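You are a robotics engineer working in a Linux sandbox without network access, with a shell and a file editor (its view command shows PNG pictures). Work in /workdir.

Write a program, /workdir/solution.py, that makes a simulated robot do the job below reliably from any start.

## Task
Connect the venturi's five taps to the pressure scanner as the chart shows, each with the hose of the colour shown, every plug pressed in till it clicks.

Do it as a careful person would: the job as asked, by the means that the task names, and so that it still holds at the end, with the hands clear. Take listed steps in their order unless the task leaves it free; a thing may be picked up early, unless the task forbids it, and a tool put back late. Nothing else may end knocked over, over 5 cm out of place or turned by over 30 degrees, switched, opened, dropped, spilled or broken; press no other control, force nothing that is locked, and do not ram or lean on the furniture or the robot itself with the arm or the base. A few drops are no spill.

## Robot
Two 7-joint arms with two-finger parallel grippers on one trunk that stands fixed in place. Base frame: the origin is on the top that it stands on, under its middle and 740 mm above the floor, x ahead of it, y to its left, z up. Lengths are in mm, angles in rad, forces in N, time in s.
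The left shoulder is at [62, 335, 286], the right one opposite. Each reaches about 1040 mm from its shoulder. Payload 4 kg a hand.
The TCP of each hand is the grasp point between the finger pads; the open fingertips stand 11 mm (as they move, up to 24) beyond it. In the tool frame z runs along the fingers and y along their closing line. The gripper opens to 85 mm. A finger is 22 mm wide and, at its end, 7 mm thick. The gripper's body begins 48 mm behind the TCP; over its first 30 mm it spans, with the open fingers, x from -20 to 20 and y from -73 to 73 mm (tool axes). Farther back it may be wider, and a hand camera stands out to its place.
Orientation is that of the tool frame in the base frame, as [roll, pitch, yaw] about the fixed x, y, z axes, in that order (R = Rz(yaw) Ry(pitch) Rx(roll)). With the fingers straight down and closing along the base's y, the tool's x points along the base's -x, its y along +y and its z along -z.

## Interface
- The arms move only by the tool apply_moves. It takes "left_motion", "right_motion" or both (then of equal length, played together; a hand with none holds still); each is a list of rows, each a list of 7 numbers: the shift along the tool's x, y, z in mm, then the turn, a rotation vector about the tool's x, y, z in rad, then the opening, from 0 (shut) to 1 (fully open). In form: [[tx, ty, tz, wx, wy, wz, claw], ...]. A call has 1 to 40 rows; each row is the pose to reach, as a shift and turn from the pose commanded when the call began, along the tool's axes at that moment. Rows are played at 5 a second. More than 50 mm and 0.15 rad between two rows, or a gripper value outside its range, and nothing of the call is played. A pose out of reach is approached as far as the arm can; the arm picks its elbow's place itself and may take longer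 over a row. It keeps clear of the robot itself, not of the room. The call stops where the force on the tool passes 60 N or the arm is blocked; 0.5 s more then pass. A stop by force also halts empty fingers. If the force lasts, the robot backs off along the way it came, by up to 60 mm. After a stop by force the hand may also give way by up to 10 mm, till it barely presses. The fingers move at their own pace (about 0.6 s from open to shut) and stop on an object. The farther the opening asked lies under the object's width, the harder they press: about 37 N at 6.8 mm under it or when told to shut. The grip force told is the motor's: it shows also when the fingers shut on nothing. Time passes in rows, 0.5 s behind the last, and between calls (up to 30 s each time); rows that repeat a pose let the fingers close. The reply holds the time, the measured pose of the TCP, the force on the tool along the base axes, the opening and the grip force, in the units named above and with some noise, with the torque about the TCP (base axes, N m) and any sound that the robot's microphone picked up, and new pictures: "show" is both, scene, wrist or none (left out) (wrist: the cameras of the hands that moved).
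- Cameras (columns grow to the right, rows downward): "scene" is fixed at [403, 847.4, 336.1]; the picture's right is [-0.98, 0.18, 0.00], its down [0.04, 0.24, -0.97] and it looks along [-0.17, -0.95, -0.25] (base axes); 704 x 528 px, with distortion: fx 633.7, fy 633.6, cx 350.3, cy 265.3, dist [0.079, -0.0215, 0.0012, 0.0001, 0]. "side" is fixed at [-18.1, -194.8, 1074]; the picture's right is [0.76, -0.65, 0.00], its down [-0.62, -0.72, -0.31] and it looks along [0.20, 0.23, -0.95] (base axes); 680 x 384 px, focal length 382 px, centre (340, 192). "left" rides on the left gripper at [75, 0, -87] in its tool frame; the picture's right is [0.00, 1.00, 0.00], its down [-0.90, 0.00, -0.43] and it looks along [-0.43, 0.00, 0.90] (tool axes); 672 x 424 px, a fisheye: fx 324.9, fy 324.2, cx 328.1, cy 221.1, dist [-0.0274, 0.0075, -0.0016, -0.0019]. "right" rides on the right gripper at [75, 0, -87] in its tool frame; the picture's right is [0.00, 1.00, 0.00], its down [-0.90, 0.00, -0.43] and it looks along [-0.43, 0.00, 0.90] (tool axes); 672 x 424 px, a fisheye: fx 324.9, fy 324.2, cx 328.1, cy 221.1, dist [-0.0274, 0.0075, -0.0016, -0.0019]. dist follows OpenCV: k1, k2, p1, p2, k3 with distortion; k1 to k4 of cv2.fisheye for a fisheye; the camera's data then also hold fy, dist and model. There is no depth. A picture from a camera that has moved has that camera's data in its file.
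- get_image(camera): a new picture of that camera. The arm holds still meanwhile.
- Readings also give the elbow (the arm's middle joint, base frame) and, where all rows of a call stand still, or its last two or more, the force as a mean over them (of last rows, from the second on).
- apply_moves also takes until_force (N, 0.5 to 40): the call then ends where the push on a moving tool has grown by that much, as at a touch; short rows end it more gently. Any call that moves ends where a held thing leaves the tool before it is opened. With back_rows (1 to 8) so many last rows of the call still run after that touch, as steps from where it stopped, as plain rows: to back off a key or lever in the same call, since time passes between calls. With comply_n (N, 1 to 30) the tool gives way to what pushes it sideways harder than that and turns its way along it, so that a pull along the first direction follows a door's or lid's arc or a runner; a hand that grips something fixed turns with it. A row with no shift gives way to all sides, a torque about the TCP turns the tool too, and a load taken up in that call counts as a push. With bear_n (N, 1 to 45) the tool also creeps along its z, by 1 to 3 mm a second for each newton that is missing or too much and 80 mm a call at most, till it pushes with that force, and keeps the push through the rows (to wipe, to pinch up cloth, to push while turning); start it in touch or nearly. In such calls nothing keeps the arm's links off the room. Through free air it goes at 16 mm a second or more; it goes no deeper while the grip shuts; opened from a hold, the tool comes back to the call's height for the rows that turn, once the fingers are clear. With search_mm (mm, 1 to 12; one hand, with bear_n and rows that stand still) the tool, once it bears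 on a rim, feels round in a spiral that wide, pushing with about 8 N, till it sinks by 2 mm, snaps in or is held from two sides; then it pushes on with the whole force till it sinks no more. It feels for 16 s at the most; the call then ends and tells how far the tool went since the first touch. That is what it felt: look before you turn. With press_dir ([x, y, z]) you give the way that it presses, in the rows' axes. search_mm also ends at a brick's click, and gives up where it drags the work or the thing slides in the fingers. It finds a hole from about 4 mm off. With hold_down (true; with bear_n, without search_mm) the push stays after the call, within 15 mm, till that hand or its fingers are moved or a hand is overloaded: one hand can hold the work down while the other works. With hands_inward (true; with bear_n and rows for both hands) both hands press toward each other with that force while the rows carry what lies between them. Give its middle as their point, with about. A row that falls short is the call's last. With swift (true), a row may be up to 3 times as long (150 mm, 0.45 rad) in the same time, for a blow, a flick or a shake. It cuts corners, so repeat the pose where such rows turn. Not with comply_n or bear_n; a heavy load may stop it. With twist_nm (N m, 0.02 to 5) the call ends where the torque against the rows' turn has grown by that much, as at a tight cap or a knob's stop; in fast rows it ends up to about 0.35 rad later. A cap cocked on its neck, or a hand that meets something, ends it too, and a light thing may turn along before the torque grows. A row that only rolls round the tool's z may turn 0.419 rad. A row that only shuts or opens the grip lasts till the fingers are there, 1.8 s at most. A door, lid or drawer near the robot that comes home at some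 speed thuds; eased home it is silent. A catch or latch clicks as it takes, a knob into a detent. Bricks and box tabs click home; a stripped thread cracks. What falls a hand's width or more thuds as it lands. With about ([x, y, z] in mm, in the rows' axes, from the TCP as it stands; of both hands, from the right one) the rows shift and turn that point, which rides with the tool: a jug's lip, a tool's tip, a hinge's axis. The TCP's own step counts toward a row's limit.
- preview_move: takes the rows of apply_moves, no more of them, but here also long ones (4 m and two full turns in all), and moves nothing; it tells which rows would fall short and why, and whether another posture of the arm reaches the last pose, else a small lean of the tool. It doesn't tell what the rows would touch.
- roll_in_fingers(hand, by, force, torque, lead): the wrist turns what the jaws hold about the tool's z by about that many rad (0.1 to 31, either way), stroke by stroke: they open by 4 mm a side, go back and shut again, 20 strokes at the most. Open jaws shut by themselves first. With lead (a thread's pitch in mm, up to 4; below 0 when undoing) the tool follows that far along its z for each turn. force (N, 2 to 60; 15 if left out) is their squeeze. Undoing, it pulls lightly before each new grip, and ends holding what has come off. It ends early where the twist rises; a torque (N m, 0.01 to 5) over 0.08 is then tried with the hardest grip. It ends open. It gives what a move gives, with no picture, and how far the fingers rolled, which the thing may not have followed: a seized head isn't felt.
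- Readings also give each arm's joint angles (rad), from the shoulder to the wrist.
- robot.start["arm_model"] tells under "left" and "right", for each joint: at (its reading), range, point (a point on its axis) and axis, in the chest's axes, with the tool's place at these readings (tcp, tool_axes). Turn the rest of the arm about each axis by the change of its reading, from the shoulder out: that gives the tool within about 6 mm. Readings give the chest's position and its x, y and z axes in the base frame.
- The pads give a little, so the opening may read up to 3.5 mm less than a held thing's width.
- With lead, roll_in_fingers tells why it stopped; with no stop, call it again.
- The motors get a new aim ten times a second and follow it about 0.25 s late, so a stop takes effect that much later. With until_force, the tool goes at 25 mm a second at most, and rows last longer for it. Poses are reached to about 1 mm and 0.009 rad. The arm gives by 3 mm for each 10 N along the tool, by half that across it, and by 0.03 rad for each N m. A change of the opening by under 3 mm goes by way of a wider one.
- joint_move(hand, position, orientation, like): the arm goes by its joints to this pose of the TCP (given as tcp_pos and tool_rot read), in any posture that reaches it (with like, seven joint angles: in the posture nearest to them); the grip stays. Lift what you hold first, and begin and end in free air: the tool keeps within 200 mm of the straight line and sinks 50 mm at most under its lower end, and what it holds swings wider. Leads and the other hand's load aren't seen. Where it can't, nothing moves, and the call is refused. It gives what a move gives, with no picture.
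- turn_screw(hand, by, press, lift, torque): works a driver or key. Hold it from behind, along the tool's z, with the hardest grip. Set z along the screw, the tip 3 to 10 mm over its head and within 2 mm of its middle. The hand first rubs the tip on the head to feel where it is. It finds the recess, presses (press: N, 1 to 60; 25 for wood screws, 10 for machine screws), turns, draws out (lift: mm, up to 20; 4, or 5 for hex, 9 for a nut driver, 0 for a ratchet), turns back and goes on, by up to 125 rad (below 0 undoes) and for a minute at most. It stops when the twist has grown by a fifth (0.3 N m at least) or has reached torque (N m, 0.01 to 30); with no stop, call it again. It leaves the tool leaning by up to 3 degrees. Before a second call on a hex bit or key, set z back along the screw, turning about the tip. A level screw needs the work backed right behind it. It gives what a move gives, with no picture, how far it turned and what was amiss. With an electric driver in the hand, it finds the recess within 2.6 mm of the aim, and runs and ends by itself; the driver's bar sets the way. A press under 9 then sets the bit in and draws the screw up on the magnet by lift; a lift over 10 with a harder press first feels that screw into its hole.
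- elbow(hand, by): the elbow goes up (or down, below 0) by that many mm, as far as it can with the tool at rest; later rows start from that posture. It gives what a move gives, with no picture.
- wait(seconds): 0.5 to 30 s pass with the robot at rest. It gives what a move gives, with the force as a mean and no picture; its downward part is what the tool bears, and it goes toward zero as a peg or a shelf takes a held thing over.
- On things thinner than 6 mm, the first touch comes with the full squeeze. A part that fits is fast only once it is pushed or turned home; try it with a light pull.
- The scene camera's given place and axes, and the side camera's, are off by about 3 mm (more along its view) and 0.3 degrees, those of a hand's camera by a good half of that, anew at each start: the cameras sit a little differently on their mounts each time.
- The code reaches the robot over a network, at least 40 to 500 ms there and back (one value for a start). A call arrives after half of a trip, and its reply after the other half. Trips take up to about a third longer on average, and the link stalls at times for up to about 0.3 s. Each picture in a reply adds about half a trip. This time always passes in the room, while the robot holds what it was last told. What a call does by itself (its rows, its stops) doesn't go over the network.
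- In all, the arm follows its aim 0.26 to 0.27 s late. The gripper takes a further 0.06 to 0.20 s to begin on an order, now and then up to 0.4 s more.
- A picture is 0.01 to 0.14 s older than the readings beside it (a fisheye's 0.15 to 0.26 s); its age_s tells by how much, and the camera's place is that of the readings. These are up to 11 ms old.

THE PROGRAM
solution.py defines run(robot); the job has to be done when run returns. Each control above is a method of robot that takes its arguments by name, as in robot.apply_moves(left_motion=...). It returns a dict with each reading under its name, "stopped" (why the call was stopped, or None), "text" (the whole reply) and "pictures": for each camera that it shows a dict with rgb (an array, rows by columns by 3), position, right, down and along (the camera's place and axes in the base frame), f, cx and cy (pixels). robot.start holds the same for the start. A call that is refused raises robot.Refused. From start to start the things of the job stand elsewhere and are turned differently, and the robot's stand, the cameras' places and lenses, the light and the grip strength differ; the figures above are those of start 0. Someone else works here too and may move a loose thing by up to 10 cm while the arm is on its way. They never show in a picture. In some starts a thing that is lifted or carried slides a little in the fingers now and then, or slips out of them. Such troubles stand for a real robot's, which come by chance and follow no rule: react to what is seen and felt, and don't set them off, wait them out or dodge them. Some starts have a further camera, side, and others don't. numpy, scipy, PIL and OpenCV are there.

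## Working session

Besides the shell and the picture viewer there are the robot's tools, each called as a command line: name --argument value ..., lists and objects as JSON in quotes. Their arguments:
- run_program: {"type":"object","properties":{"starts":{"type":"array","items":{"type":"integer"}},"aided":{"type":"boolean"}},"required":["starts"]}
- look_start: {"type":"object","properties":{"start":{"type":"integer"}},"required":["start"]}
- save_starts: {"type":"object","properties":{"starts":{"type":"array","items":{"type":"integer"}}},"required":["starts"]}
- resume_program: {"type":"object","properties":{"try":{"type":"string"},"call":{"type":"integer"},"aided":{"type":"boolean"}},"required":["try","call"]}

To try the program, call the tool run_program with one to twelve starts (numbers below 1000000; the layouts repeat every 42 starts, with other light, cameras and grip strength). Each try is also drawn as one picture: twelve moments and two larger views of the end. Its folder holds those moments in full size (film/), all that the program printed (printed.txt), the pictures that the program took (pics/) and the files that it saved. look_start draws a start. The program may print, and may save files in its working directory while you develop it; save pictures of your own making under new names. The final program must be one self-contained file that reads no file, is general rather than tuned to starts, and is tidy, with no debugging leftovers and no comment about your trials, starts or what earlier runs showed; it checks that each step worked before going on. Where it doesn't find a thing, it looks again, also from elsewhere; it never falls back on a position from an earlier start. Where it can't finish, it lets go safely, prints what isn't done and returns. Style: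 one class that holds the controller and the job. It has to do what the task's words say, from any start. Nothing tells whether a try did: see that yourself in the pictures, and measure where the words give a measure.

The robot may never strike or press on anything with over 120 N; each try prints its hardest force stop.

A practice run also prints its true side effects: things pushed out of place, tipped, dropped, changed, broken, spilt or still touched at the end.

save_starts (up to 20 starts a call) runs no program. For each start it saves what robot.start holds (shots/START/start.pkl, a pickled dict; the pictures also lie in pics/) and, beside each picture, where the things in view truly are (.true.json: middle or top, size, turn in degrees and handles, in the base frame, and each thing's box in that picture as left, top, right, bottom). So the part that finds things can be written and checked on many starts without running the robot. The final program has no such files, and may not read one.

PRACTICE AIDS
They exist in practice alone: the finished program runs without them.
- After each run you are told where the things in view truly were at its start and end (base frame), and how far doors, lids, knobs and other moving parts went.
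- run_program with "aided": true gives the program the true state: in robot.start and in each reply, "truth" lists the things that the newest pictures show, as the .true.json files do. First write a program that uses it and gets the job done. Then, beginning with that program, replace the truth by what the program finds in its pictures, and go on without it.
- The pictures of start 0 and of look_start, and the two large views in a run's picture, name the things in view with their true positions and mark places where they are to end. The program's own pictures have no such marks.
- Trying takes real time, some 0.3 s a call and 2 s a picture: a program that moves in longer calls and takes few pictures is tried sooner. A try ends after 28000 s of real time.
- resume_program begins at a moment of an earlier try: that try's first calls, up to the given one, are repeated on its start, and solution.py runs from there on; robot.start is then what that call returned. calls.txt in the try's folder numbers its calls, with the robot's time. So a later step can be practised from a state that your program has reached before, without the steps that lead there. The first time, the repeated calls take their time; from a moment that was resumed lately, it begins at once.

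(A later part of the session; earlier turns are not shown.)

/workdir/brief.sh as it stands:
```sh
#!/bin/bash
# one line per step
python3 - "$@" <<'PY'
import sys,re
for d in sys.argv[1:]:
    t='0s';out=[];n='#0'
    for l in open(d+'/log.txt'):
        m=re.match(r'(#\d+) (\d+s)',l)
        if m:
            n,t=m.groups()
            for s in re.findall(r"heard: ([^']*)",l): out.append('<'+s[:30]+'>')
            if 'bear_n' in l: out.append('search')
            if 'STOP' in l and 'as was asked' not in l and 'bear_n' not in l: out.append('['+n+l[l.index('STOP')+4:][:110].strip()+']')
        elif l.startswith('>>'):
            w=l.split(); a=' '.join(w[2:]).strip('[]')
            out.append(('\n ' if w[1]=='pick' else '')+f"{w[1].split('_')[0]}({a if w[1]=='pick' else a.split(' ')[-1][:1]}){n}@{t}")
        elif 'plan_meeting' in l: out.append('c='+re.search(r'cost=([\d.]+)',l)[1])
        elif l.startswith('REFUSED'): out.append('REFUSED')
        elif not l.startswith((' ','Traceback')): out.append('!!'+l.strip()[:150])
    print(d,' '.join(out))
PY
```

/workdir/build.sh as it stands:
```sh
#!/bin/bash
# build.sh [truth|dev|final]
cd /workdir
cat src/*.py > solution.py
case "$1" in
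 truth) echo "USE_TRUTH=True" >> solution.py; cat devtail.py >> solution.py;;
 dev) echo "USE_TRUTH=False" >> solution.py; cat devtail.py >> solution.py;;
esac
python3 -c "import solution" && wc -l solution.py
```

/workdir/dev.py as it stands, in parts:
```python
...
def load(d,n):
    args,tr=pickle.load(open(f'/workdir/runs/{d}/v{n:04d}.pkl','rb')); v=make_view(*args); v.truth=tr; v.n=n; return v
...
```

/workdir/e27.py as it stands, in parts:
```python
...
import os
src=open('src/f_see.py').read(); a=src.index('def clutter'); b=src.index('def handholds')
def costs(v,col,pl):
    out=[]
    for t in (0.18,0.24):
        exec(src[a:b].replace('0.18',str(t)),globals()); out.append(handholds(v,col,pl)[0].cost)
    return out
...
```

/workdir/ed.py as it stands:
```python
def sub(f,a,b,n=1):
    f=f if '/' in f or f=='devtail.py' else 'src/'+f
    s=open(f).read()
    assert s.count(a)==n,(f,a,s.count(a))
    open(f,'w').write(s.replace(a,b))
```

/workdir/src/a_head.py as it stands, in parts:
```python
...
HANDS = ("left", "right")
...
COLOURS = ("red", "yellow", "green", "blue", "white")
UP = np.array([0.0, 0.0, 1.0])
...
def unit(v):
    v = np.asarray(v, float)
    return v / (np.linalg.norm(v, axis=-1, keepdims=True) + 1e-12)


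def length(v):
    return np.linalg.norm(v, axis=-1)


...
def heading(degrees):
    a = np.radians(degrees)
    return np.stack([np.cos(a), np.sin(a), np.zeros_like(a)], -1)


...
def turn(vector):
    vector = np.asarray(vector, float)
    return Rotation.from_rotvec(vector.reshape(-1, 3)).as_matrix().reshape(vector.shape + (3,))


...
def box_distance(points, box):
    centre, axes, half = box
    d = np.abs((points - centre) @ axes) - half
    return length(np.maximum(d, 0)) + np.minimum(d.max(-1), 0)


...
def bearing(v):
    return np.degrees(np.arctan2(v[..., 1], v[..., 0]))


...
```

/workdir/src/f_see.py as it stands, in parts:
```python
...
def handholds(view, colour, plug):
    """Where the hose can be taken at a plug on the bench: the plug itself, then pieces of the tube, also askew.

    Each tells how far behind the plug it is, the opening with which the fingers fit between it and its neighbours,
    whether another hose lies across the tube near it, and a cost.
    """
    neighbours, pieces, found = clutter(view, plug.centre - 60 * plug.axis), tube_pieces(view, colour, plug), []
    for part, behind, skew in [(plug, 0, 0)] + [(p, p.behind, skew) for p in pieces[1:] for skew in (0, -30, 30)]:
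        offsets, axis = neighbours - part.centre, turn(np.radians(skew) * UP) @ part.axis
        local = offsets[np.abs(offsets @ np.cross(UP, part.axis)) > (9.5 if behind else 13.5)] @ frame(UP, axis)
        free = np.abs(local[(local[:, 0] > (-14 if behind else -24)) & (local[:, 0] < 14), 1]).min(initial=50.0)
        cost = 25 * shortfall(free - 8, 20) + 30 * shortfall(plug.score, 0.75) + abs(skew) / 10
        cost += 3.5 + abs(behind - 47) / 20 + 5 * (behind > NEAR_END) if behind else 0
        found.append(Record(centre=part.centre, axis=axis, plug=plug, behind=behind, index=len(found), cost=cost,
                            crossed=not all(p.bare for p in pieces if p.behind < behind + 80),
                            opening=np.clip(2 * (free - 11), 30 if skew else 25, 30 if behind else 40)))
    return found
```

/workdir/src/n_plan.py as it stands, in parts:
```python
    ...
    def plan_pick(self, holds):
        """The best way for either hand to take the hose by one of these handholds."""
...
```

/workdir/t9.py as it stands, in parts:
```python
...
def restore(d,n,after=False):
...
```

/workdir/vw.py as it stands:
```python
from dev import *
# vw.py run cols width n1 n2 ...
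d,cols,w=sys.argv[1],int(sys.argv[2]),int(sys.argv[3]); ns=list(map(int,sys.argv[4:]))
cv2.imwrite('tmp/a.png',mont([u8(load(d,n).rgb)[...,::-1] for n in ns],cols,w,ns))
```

```bash
cd /workdir && grep -v "hanging_plug\|plan_carry\|wait\|joint" runs/033_start29/log.txt | sed 's/plan_pick .* -> /plan_pick -> /; s/plug_near .*n=\([0-9]*\).* -> /plug_near \1 -> /' | cut -c1-180 | awk 'NR<66'; python3 vw.py 033_start29 3 600 $(grep "lying_plugs" runs/033_start29/log.txt | sed 's/.*n=\([0-9]*\)}.*/\1/' | tail -6)
```

```text
  = rate_grips x -> [2.8, 3.1, 8.2, 6.2, 1.7, 0.0, 1.4, 7.3]
>> pick [blue]
  = lying_plugs [{hand=right n=238} blue] -> [{centre=[ 269.73 -250.06    7.97] axis=[ 0.9  -0.43 -0.  ] score=0.90} {centre=[  74.86 -158.17    7.97] axis=[-0.9   0.43 -0.  ] scor
  = plan_pick -> {hold={centre=[ 187.32 -253.9     7.98] axis=[0.94 0.35 0.  ] behind=87 index=16 cost=2.50 crossed=False opening=30.00} hand=left grip={centre=[ 0.  0. 17.] axis=[
  = plug_near 243 -> {centre=[ 268.9  -248.41    7.56] axis=[ 0.91 -0.43 -0.  ] score=0.91} (0.1s)
#244 517s apply l [ 187.6 -252.1   84.9] F[-1.  0. -0.] w85.1   
  = plug_near 245 -> {centre=[ 268.52 -247.37    6.95] axis=[ 0.9  -0.43  0.  ] score=0.91} (0.1s)
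#246 518s apply l [ 184.9 -249.6   49.5] F[-0. -1. -0.] w30.5   
#247 520s apply l [ 186.  -250.3   23.5] F[-0. -0.  1.] w30.5 {'until_force': 8}  
#248 522s apply l [ 185.8 -250.4   24.3] F[-1. -1.  3.] w4.4   
#249 527s apply l [ 186.4 -251.   305.3] F[-1.  0. -0.] w4.4   
>> set_down [left]
#251 542s apply l [ 319.9 -178.7   40.2] F[-0.  0. -0.] w4.4 {'until_force': 6}  
#252 544s apply l [ 320.1 -178.6   40.2] F[0. 0. 1.] w40.5   
>> withdraw []
#253 547s apply l [ 319.4 -177.2  251.2] F[0. 0. 0.] w40.5   
#254 548s apply l [ 319.4 -177.2  251. ] F[-0. -0.  0.] w85.4   
>> pick [blue]
  = lying_plugs [{hand=right n=259} blue] -> [{centre=[ 355.72 -322.47    7.99] axis=[-0.02 -1.    0.  ] score=0.91} {centre=[ 347.82 -103.05    7.96] axis=[-0.08  1.    0.  ] scor
  = plan_pick -> {hold={centre=[ 302.61 -205.      7.95] axis=[0.06 1.   0.  ] behind=117 index=25 cost=4.00 crossed=False opening=30.00} hand=left grip={centre=[-0.  0. 17.] axis=
  = plug_near 265 -> {centre=[ 349.65 -102.27    7.62] axis=[-0.08  1.   -0.01] score=0.80} (0.1s)
#266 574s apply l [ 305.4 -203.2   84.6] F[ 1. -1.  0.] w85.4   
  = plug_near 267 -> {centre=[ 349.84 -102.76    7.24] axis=[-0.08  1.   -0.01] score=0.73} (0.1s)
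#268 576s apply l [ 307.6 -205.9   47.7] F[-1. -0. -1.] w29.6   
#269 578s apply l [ 305.9 -205.3   24.4] F[ 0. -0. -0.] w29.6 {'until_force': 8}  
#270 579s apply l [ 306.  -205.3   24.5] F[0. 0. 1.] w4.1   
#271 584s apply l [ 304.6 -206.1  305.2] F[0. 1. 1.] w4.1   
>> set_down [left]
#273 599s apply l [ 321.7 -178.1   40.6] F[-0. -0.  0.] w4.1 {'until_force': 6}  
#274 600s apply l [ 321.7 -178.1   40.7] F[0. 0. 0.] w40.2   
>> withdraw []
#275 603s apply l [ 321.3 -179.8  251.3] F[ 1.  0. -0.] w40.2   
#276 604s apply l [ 321.4 -179.7  251.3] F[ 0. -1.  1.] w85.2   
>> pick [blue]
  = lying_plugs [{hand=right n=281} blue] -> [{centre=[ 362.65 -296.61    7.97] axis=[ 0.05 -1.   -0.  ] score=0.92} {centre=[292.99 -73.09   7.95] axis=[-0.54  0.84 -0.  ] score=0
  = plan_pick -> {hold={centre=[ 296.18 -172.27    8.03] axis=[-0.02 -1.    0.  ] behind=147 index=34 cost=5.50 crossed=False opening=30.00} hand=left grip={centre=[ 0.  0. 17.] ax
  = plug_near 286 -> {centre=[ 364.15 -296.1     7.38] axis=[ 0.05 -1.   -0.  ] score=0.75} (0.1s)
#287 628s apply l [ 297.5 -171.6   85.2] F[ 0. -0. -0.] w85.2   
  = plug_near 288 -> None (0.1s)
Setback: the hose no longer lies free where it was seen
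>> withdraw []
#289 630s apply l [ 299.  -170.1  250.5] F[ 0.  0. -0.] w85.2   
  = rate_grips x -> [2.7, 3.0, 8.8, 6.2, 1.7, 0.0, 1.4, 7.2]
>> pick [blue]
  = lying_plugs [{hand=right n=295} blue] -> [{centre=[292.77 -73.05   7.97] axis=[-0.54  0.84 -0.  ] score=0.91} {centre=[ 362.55 -296.78    7.98] axis=[ 0.05 -1.   -0.  ] score=0
  = plan_pick -> {hold={centre=[292.77 -73.05   7.97] axis=[-0.54  0.84 -0.  ] behind=0 index=0 cost=0.00 crossed=False opening=40.00} hand=right grip={centre=[-0.63  0.   25.05] a
  = plug_near 298 -> {centre=[293.19 -72.44   7.65] axis=[-0.54  0.84  0.  ] score=0.92} (0.1s)
#299 662s apply r [303.4 -86.8  82.8] F[ 0.  0. -1.] w85.0   
  = plug_near 300 -> {centre=[293.26 -72.03   7.08] axis=[-0.54  0.84  0.01] score=0.95} (0.1s)
#301 664s apply r [304.4 -86.4  49.1] F[ 0. -0. -1.] w40.4   
#302 666s apply r [303.3 -87.7  23.3] F[-1. -1.  1.] w40.4 {'until_force': 8}  
#303 667s apply r [303.8 -87.9  24.3] F[ 1. -0.  3.] w15.7   
  = held_plug [{hand=right n=304} blue {centre=[-0.14 -0.33 25.68] axis=[0.67 0.   0.74]}] -> {centre=[-0.54  0.67 25.47] axis=[0.68 0.02 0.73] score=0.97} (0.2s)
#305 672s apply r [305.1 -89.2 303. ] F[ 1.  0. -0.] w15.7   
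>> take_other_end [blue right]
  = held_plug [{hand=right n=306} blue {centre=[-0.54  0.67 25.47] axis=[0.68 0.02 0.73] score=0.97}] -> {centre=[-0.38  0.7  25.22] axis=[0.67 0.02 0.74] score=0.94} (0.2s)
  = plan_meeting [blue right {centre=[-0.38  0.7  25.22] axis=[0.67 0.02 0.74] score=0.94} {centre=[-95.    0.  169.1] axis=[0. 0. 1.]}] -> {cost=1.43 socket={right:[205.27 155.31 
#314 689s apply r [147.7 -42.7 348.1] F[-0.  0. -0.] w15.7   
#316 691s apply l [289.4 -87.6 208. ] F[ 0.  0. -1.] w85.2   
#320 694s apply l [ 241.8 -105.6  192. ] F[ 0.  0. -0.] w85.2   
#324 697s apply l [ 243.3 -103.4  191.2] F[ 0. -1. -0.] w85.2   
#325 698s apply l [ 243.2 -103.3  191. ] F[0. 0. 0.] w15.4   
  = held_plug [{hand=left n=326} blue {centre=[ 5.27  0.   19.51] axis=[0.59 0.   0.81]}] -> {centre=[ 2.93 -2.76 20.4 ] axis=[ 0.6 -0.   0.8] score=0.76} (0.2s)
  = held_plug [{hand=right n=327} blue {centre=[-0.38  0.7  25.22] axis=[0.67 0.02 0.74] score=0.94}] -> {centre=[-0.32  0.72 24.94] axis=[0.68 0.02 0.73] score=0.92} (0.2s)
>> plug_in [blue]
```

View /workdir/tmp/a.png

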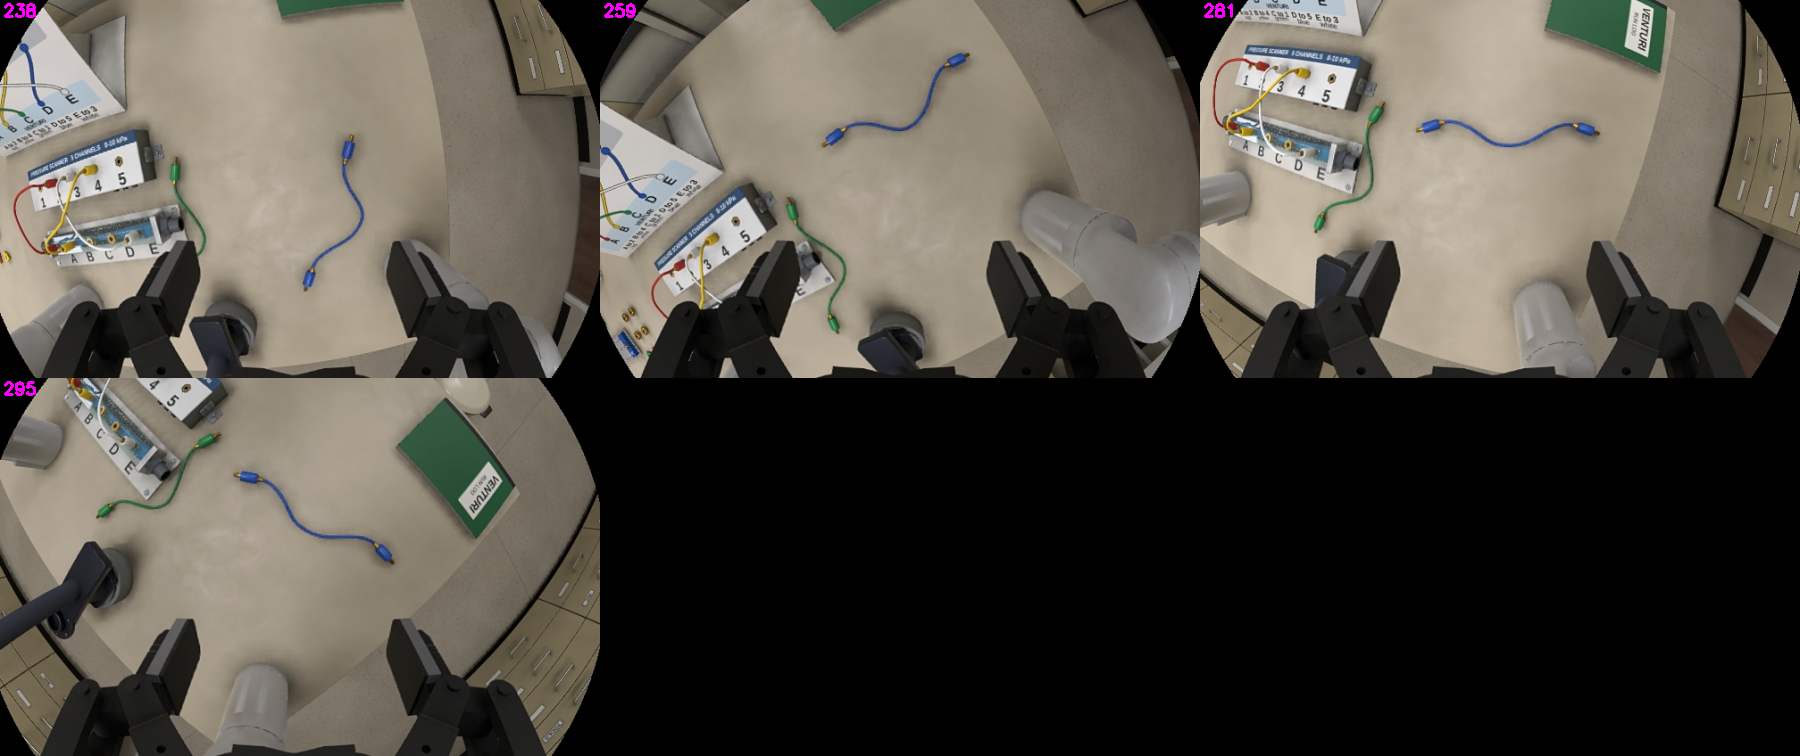

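```bash
cd /workdir && python3 - <<'E'
from ed import sub
sub('f_see.py', "[(p, p.behind, skew) for p in pieces[1:] for skew in (0, -30, 30)]:", "[(p, p.behind, skew) for p in pieces[1:10] for skew in (0, -30, 30)]:")
E
./build.sh dev; ls shots; cat mock.py | head -80
```

```text
1704 solution.py
0
1
10
11
12
13
14
15
16
17
18
19
2
20
21
22
23
24
25
26
27
29
3
4
5
6
7
8
9
import pickle,json,numpy as np
from scipy.spatial.transform import Rotation
class Mock:
    class Refused(Exception): pass
    def __init__(s,G,i):
        s.G=G; s.start=pickle.load(open(f'/workdir/shots/{i}/start.pkl','rb')); s.r=dict(s.start)
        T={}
        for c in s.start['pictures']:
            for t in json.load(open(f'/workdir/shots/{i}/pics/000_{c}.true.json'))['things']: T[(t['name'],tuple(t['centre']))]=t
        s.start['truth']=s.r['truth']=list(T.values())
        s.arms={h:G['arm_from_model'](s.start['arm_model'][h],np.array(s.start['chest position']),np.array(s.start['chest axes'])) for h in('left','right')}
    def setq(s,h,q):
        p,R,_,_=s.G['forward'](s.arms[h],q); s.r=dict(s.r); s.r[h+'_joint angles']=list(q[0]); s.r[h+'_tcp_pos']=list(p[0]); s.r[h+'_tool_rot']=list(Rotation.from_matrix(R[0]).as_euler('xyz'))
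    def joint_move(s,hand,position,orientation,like):
        s.r['clock']+=1+abs(np.array(like)-s.r[hand+'_joint angles']).max()/0.6; s.setq(hand,np.array([like])); return s.r
    def apply_moves(s,**kw):
        for h in('left','right'):
            if h+'_motion' in kw:
                q=np.array([s.r[h+'_joint angles']]); p,R,_,_=s.G['forward'](s.arms[h],q)
                for row in kw[h+'_motion']:
                    q,m=s.G['follow'](s.arms[h],q,p[0]+R[0]@row[:3],R[0]@s.G['turn'](row[3:6]),4)
                    if s.G['joint_room'](s.arms[h],q)[0]<0 or m[0]>2: print('MOCK LIMIT',h,q.round(2),m)
                s.setq(h,q); s.r[h+'_grip_width']=max(getattr(s,'minw',{}).get(h,16),85*row[6]); row[6]==1 and getattr(s,'minw',{}).pop(h,0)
        return s.r
    def wait(s,seconds): return s.r
    def get_image(s,camera): return dict(text='',pictures={camera:s.start['pictures'][camera]},truth=s.r['truth'])
```

save_starts --starts '[28,30,31,32,33,34,35,36,37,38,39]'

```text
shots/28: start.pkl, pics/000_scene.true.json, pics/000_right.true.json, pics/000_left.true.json, pics/000_side.true.json
shots/30: start.pkl, pics/000_scene.true.json, pics/000_right.true.json, pics/000_left.true.json, pics/000_side.true.json
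shots/31: start.pkl, pics/000_scene.true.json, pics/000_right.true.json, pics/000_left.true.json, pics/000_side.true.json
shots/32: start.pkl, pics/000_scene.true.json, pics/000_right.true.json, pics/000_left.true.json, pics/000_side.true.json
shots/33: start.pkl, pics/000_scene.true.json, pics/000_right.true.json, pics/000_left.true.json, pics/000_side.true.json
shots/34: start.pkl, pics/000_scene.true.json, pics/000_right.true.json, pics/000_left.true.json, pics/000_side.true.json
shots/35: start.pkl, pics/000_scene.true.json, pics/000_right.true.json, pics/000_left.true.json, pics/000_side.true.json
shots/36: start.pkl, pics/000_scene.true.json, pics/000_right.true.json, pics/000_left.true.json, pics/000_side.true.json
shots/37: start.pkl, pics/000_scene.true.json, pics/000_right.true.json, pics/000_left.true.json, pics/000_side.true.json
shots/38: start.pkl, pics/000_scene.true.json, pics/000_right.true.json, pics/000_left.true.json, pics/000_side.true.json
shots/39: start.pkl, pics/000_scene.true.json, pics/000_right.true.json, pics/000_left.true.json, pics/000_side.true.json
```

```bash
cd /workdir && cat mocks.sh; python3 - <<'E'
import json
t=json.load(open('shots/29/pics/000_side.true.json'))['things']
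for x in t:
    if 'green' in x['name'] or 'hose' not in x['name'] or 'chart' in x['name']: print(str(x)[:600])
E
nproc
```

```text
#!/bin/bash
cd /workdir; for i in "$@"; do mkdir -p tmp/m$i; done
echo "$@" | tr ' ' '\n' | OMP_NUM_THREADS=1 xargs -P2 -I{} sh -c 'timeout 500 python3 t5.py {} > tmp/m{}/log.txt 2>&1'
for i in "$@"; do ./brief.sh tmp/m$i | sed -E 's/press\([lr]\)#[0-9]+@[0-9]+s//g; s/<snap>//g; s/leave\([lr]\)#[0-9]+@[0-9]+s//g; s/withdraw\(\)#[0-9]+@[0-9]+s//g; s/  +/ /g'; done
{'name': 'green pressure hose', 'centre': [175.0, 28.0, 4.0], 'corners': [[267.0, 28.0, 8.0], [99.0, 79.0, 8.0], [99.0, 79.0, 8.0], [267.0, 28.0, 8.0]], 'top_z': 8.0, 'box': [342, 169, 397, 190]}
{'name': 'green hose plug', 'centre': [74.0, 87.0, 8.0], 'size': [16.0, 16.0, 38.0], 'yaw': -107.0, 'tilt': 90, 'foot_top_z': [0.0, 16.0], 'box': [397, 171, 410, 177]}
{'name': 'green hose plug', 'centre': [292.0, 20.0, 8.0], 'size': [16.0, 16.0, 38.0], 'yaw': -107.0, 'tilt': 90, 'foot_top_z': [0.0, 16.0], 'box': [327, 188, 343, 195]}
{'name': 'venturi logbook', 'centre': [578.0, -290.0, 7.0], 'size': [150.0, 210.0, 14.0], 'yaw': -177.0, 'tilt': 0, 'foot_top_z': [0.0, 14.0], 'box': [167, 135, 241, 202]}
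2
```

```bash
cd /workdir && cat > e32.py <<'E'
from t9 import *
import t9,contextlib,io,glob,json
rng=np.random.default_rng(int(sys.argv[1]))
L=[]
for i in range(40):
    T={}
    for f in glob.glob(f'shots/{i}/pics/*.true.json'):
        for t in json.load(open(f))['things']: T[(t['name'],tuple(t['centre']))]=t
    for c in COLOURS:
        ps=[np.array(t['centre'],float) for t in T.values() if t['name']==c+' hose plug']
        if len(ps)==2: L.append((i,c,ps))
mid=np.array([(p[0]+p[1])/2 for _,_,p in L]); 
if sys.argv[1]=='0': print(len(L),mid.min(0),mid.max(0), np.percentile([(bearing(p[1]-p[0])+90)%180-90 for _,_,p in L],[0,10,50,90,100]))
runs={}
for d in sorted(glob.glob('runs/02[2679]_start*/state.pkl')+glob.glob('runs/018_start*/state.pkl')):
    d=d.split('/')[1]; runs[int(d.split('start')[1])%42]=d
out=[];t0=time.time()
for i,d in rng.permutation(list(runs.items())):
    i=int(i)
    j,m=restore(d,60)
    if j.grip_costs is None: continue
    for _,c,ps in [l for l in L if l[0]==i]*2:
        s=rng.uniform(50,100)*heading(rng.uniform(0,360)); a,b=ps[0]+s,ps[1]+s; u=unit(b-a); n=np.cross(UP,u)*rng.choice([-1,1])
        a,b=a+6*u,b-6*u
        t=np.linspace(0,1,200)[:,None]; line=a+20*u+t*(b-a-40*u)+n*22*(1-np.cos(2*np.pi*t)); 
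        allp=np.vstack([line,a-23*u,a,b,b+23*u]); sph=np.c_[allp,np.full(len(allp),5)]
        col=np.vstack([j.arms[h].column for h in HANDS])
        if min(box_distance(allp,bx).min() for bx in j.boxes)<6 or length(allp[:,:2]).min()<60 or min(length(allp[:,:2]-[62,y]).min() for y in (335,-335))<52: continue
        holds=[]
        for cen,ax,ln in ((a,-u,line),(b,u,line[::-1])):
            arc=20+np.r_[0,np.cumsum(length(np.diff(ln,axis=0)))]
            holds.append(Record(centre=cen,axis=ax,behind=0,opening=40.,cost=0.,skew=0))
            for behind in range(37,120,10):
                k=np.searchsorted(arc,behind)
                for skew in (0,-30,30):
                    holds.append(Record(centre=ln[k],axis=turn(np.radians(skew)*UP)@unit(ln[k-1]-ln[k+1]),behind=behind,opening=30.,skew=skew,cost=abs(skew)/10+3.5+abs(behind-47)/20+5*(behind>70)))
        with contextlib.redirect_stdout(io.StringIO()):
            tt=time.time(); p=j.plan_pick(holds); tt=time.time()-tt
        out.append(p.costs.min() if p else 999)
        if not p or p.costs.min()>12: print(i,c,a[:2].round(),b[:2].round(),p and (p.hand,p.hold.behind,p.hold.skew,round(float(p.costs.min()))),round(tt,1))
    if time.time()-t0>400: break
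print(len(out),np.percentile(out,[50,90,99,100]))
E
(OMP_NUM_THREADS=1 python3 e32.py 0 & OMP_NUM_THREADS=1 python3 e32.py 1; wait)
```

```text
200 [ 130.5 -399.     8. ] [436.   53.5  10.5] [-50.35 -22.13  -1.63  13.77  29.15]
199 [0.87 4.66 8.14 9.52]
205 [ 0.88  6.19  8.93 11.96]
```

```bash
cd /workdir && ./build.sh dev && ./mocks.sh 3 13 | cut -c1-600
```

```text
1704 solution.py
tmp/m3 
 pick(red)#29@39s take(l)#44@50s c=0.93 plug(r)#63@70s let(l)#63@70s !!MOCK LIMIT left [[ 0.89 0.99 0.02 0.09 -0.02 2.06 2.47]] [17.25] !!MOCK LIMIT left [[ 0.87 0.99 0.12 0.09 -0.1 2.08 2.51]] [43.] !!MOCK LIMIT left [[ 0.86 0.99 0.3 0.09 -0.28 2.11 2.52]] [52.41] take(r)#67@70s c=3.36 plug(r)#88@94s 
 pick(blue)#111@102s take(r)#125@109s c=0.48 plug(b)#139@116s 
 pick(white)#164@128s take(l)#183@140s c=0.94 plug(w)#200@155s 
 pick(yellow)#223@164s take(r)#242@183s c=2.14 plug(y)#254@187s 
 pick(green)#278@197s take(l)#295@210s c=1.22 plug(g)#310@220s check()#328@220s plugged()#328@220s !!All five hoses are connected.
tmp/m13 
 pick(red)#29@39s take(r)#43@45s c=2.31 plug(r)#59@58s 
 pick(blue)#82@66s take(r)#97@76s c=0.47 plug(b)#111@84s 
 pick(white)#135@94s take(l)#155@109s c=0.92 plug(w)#171@123s 
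 pick(yellow)#194@132s take(r)#211@145s c=2.78 plug(y)#227@160s 
 pick(green)#251@169s take(l)#267@180s c=0.43 plug(g)#282@191s let(l)#282@191s take(r)#287@191s c=1.68 plug(g)#304@208s check()#322@208s plugged()#322@208s !!All five hoses are connected.
```

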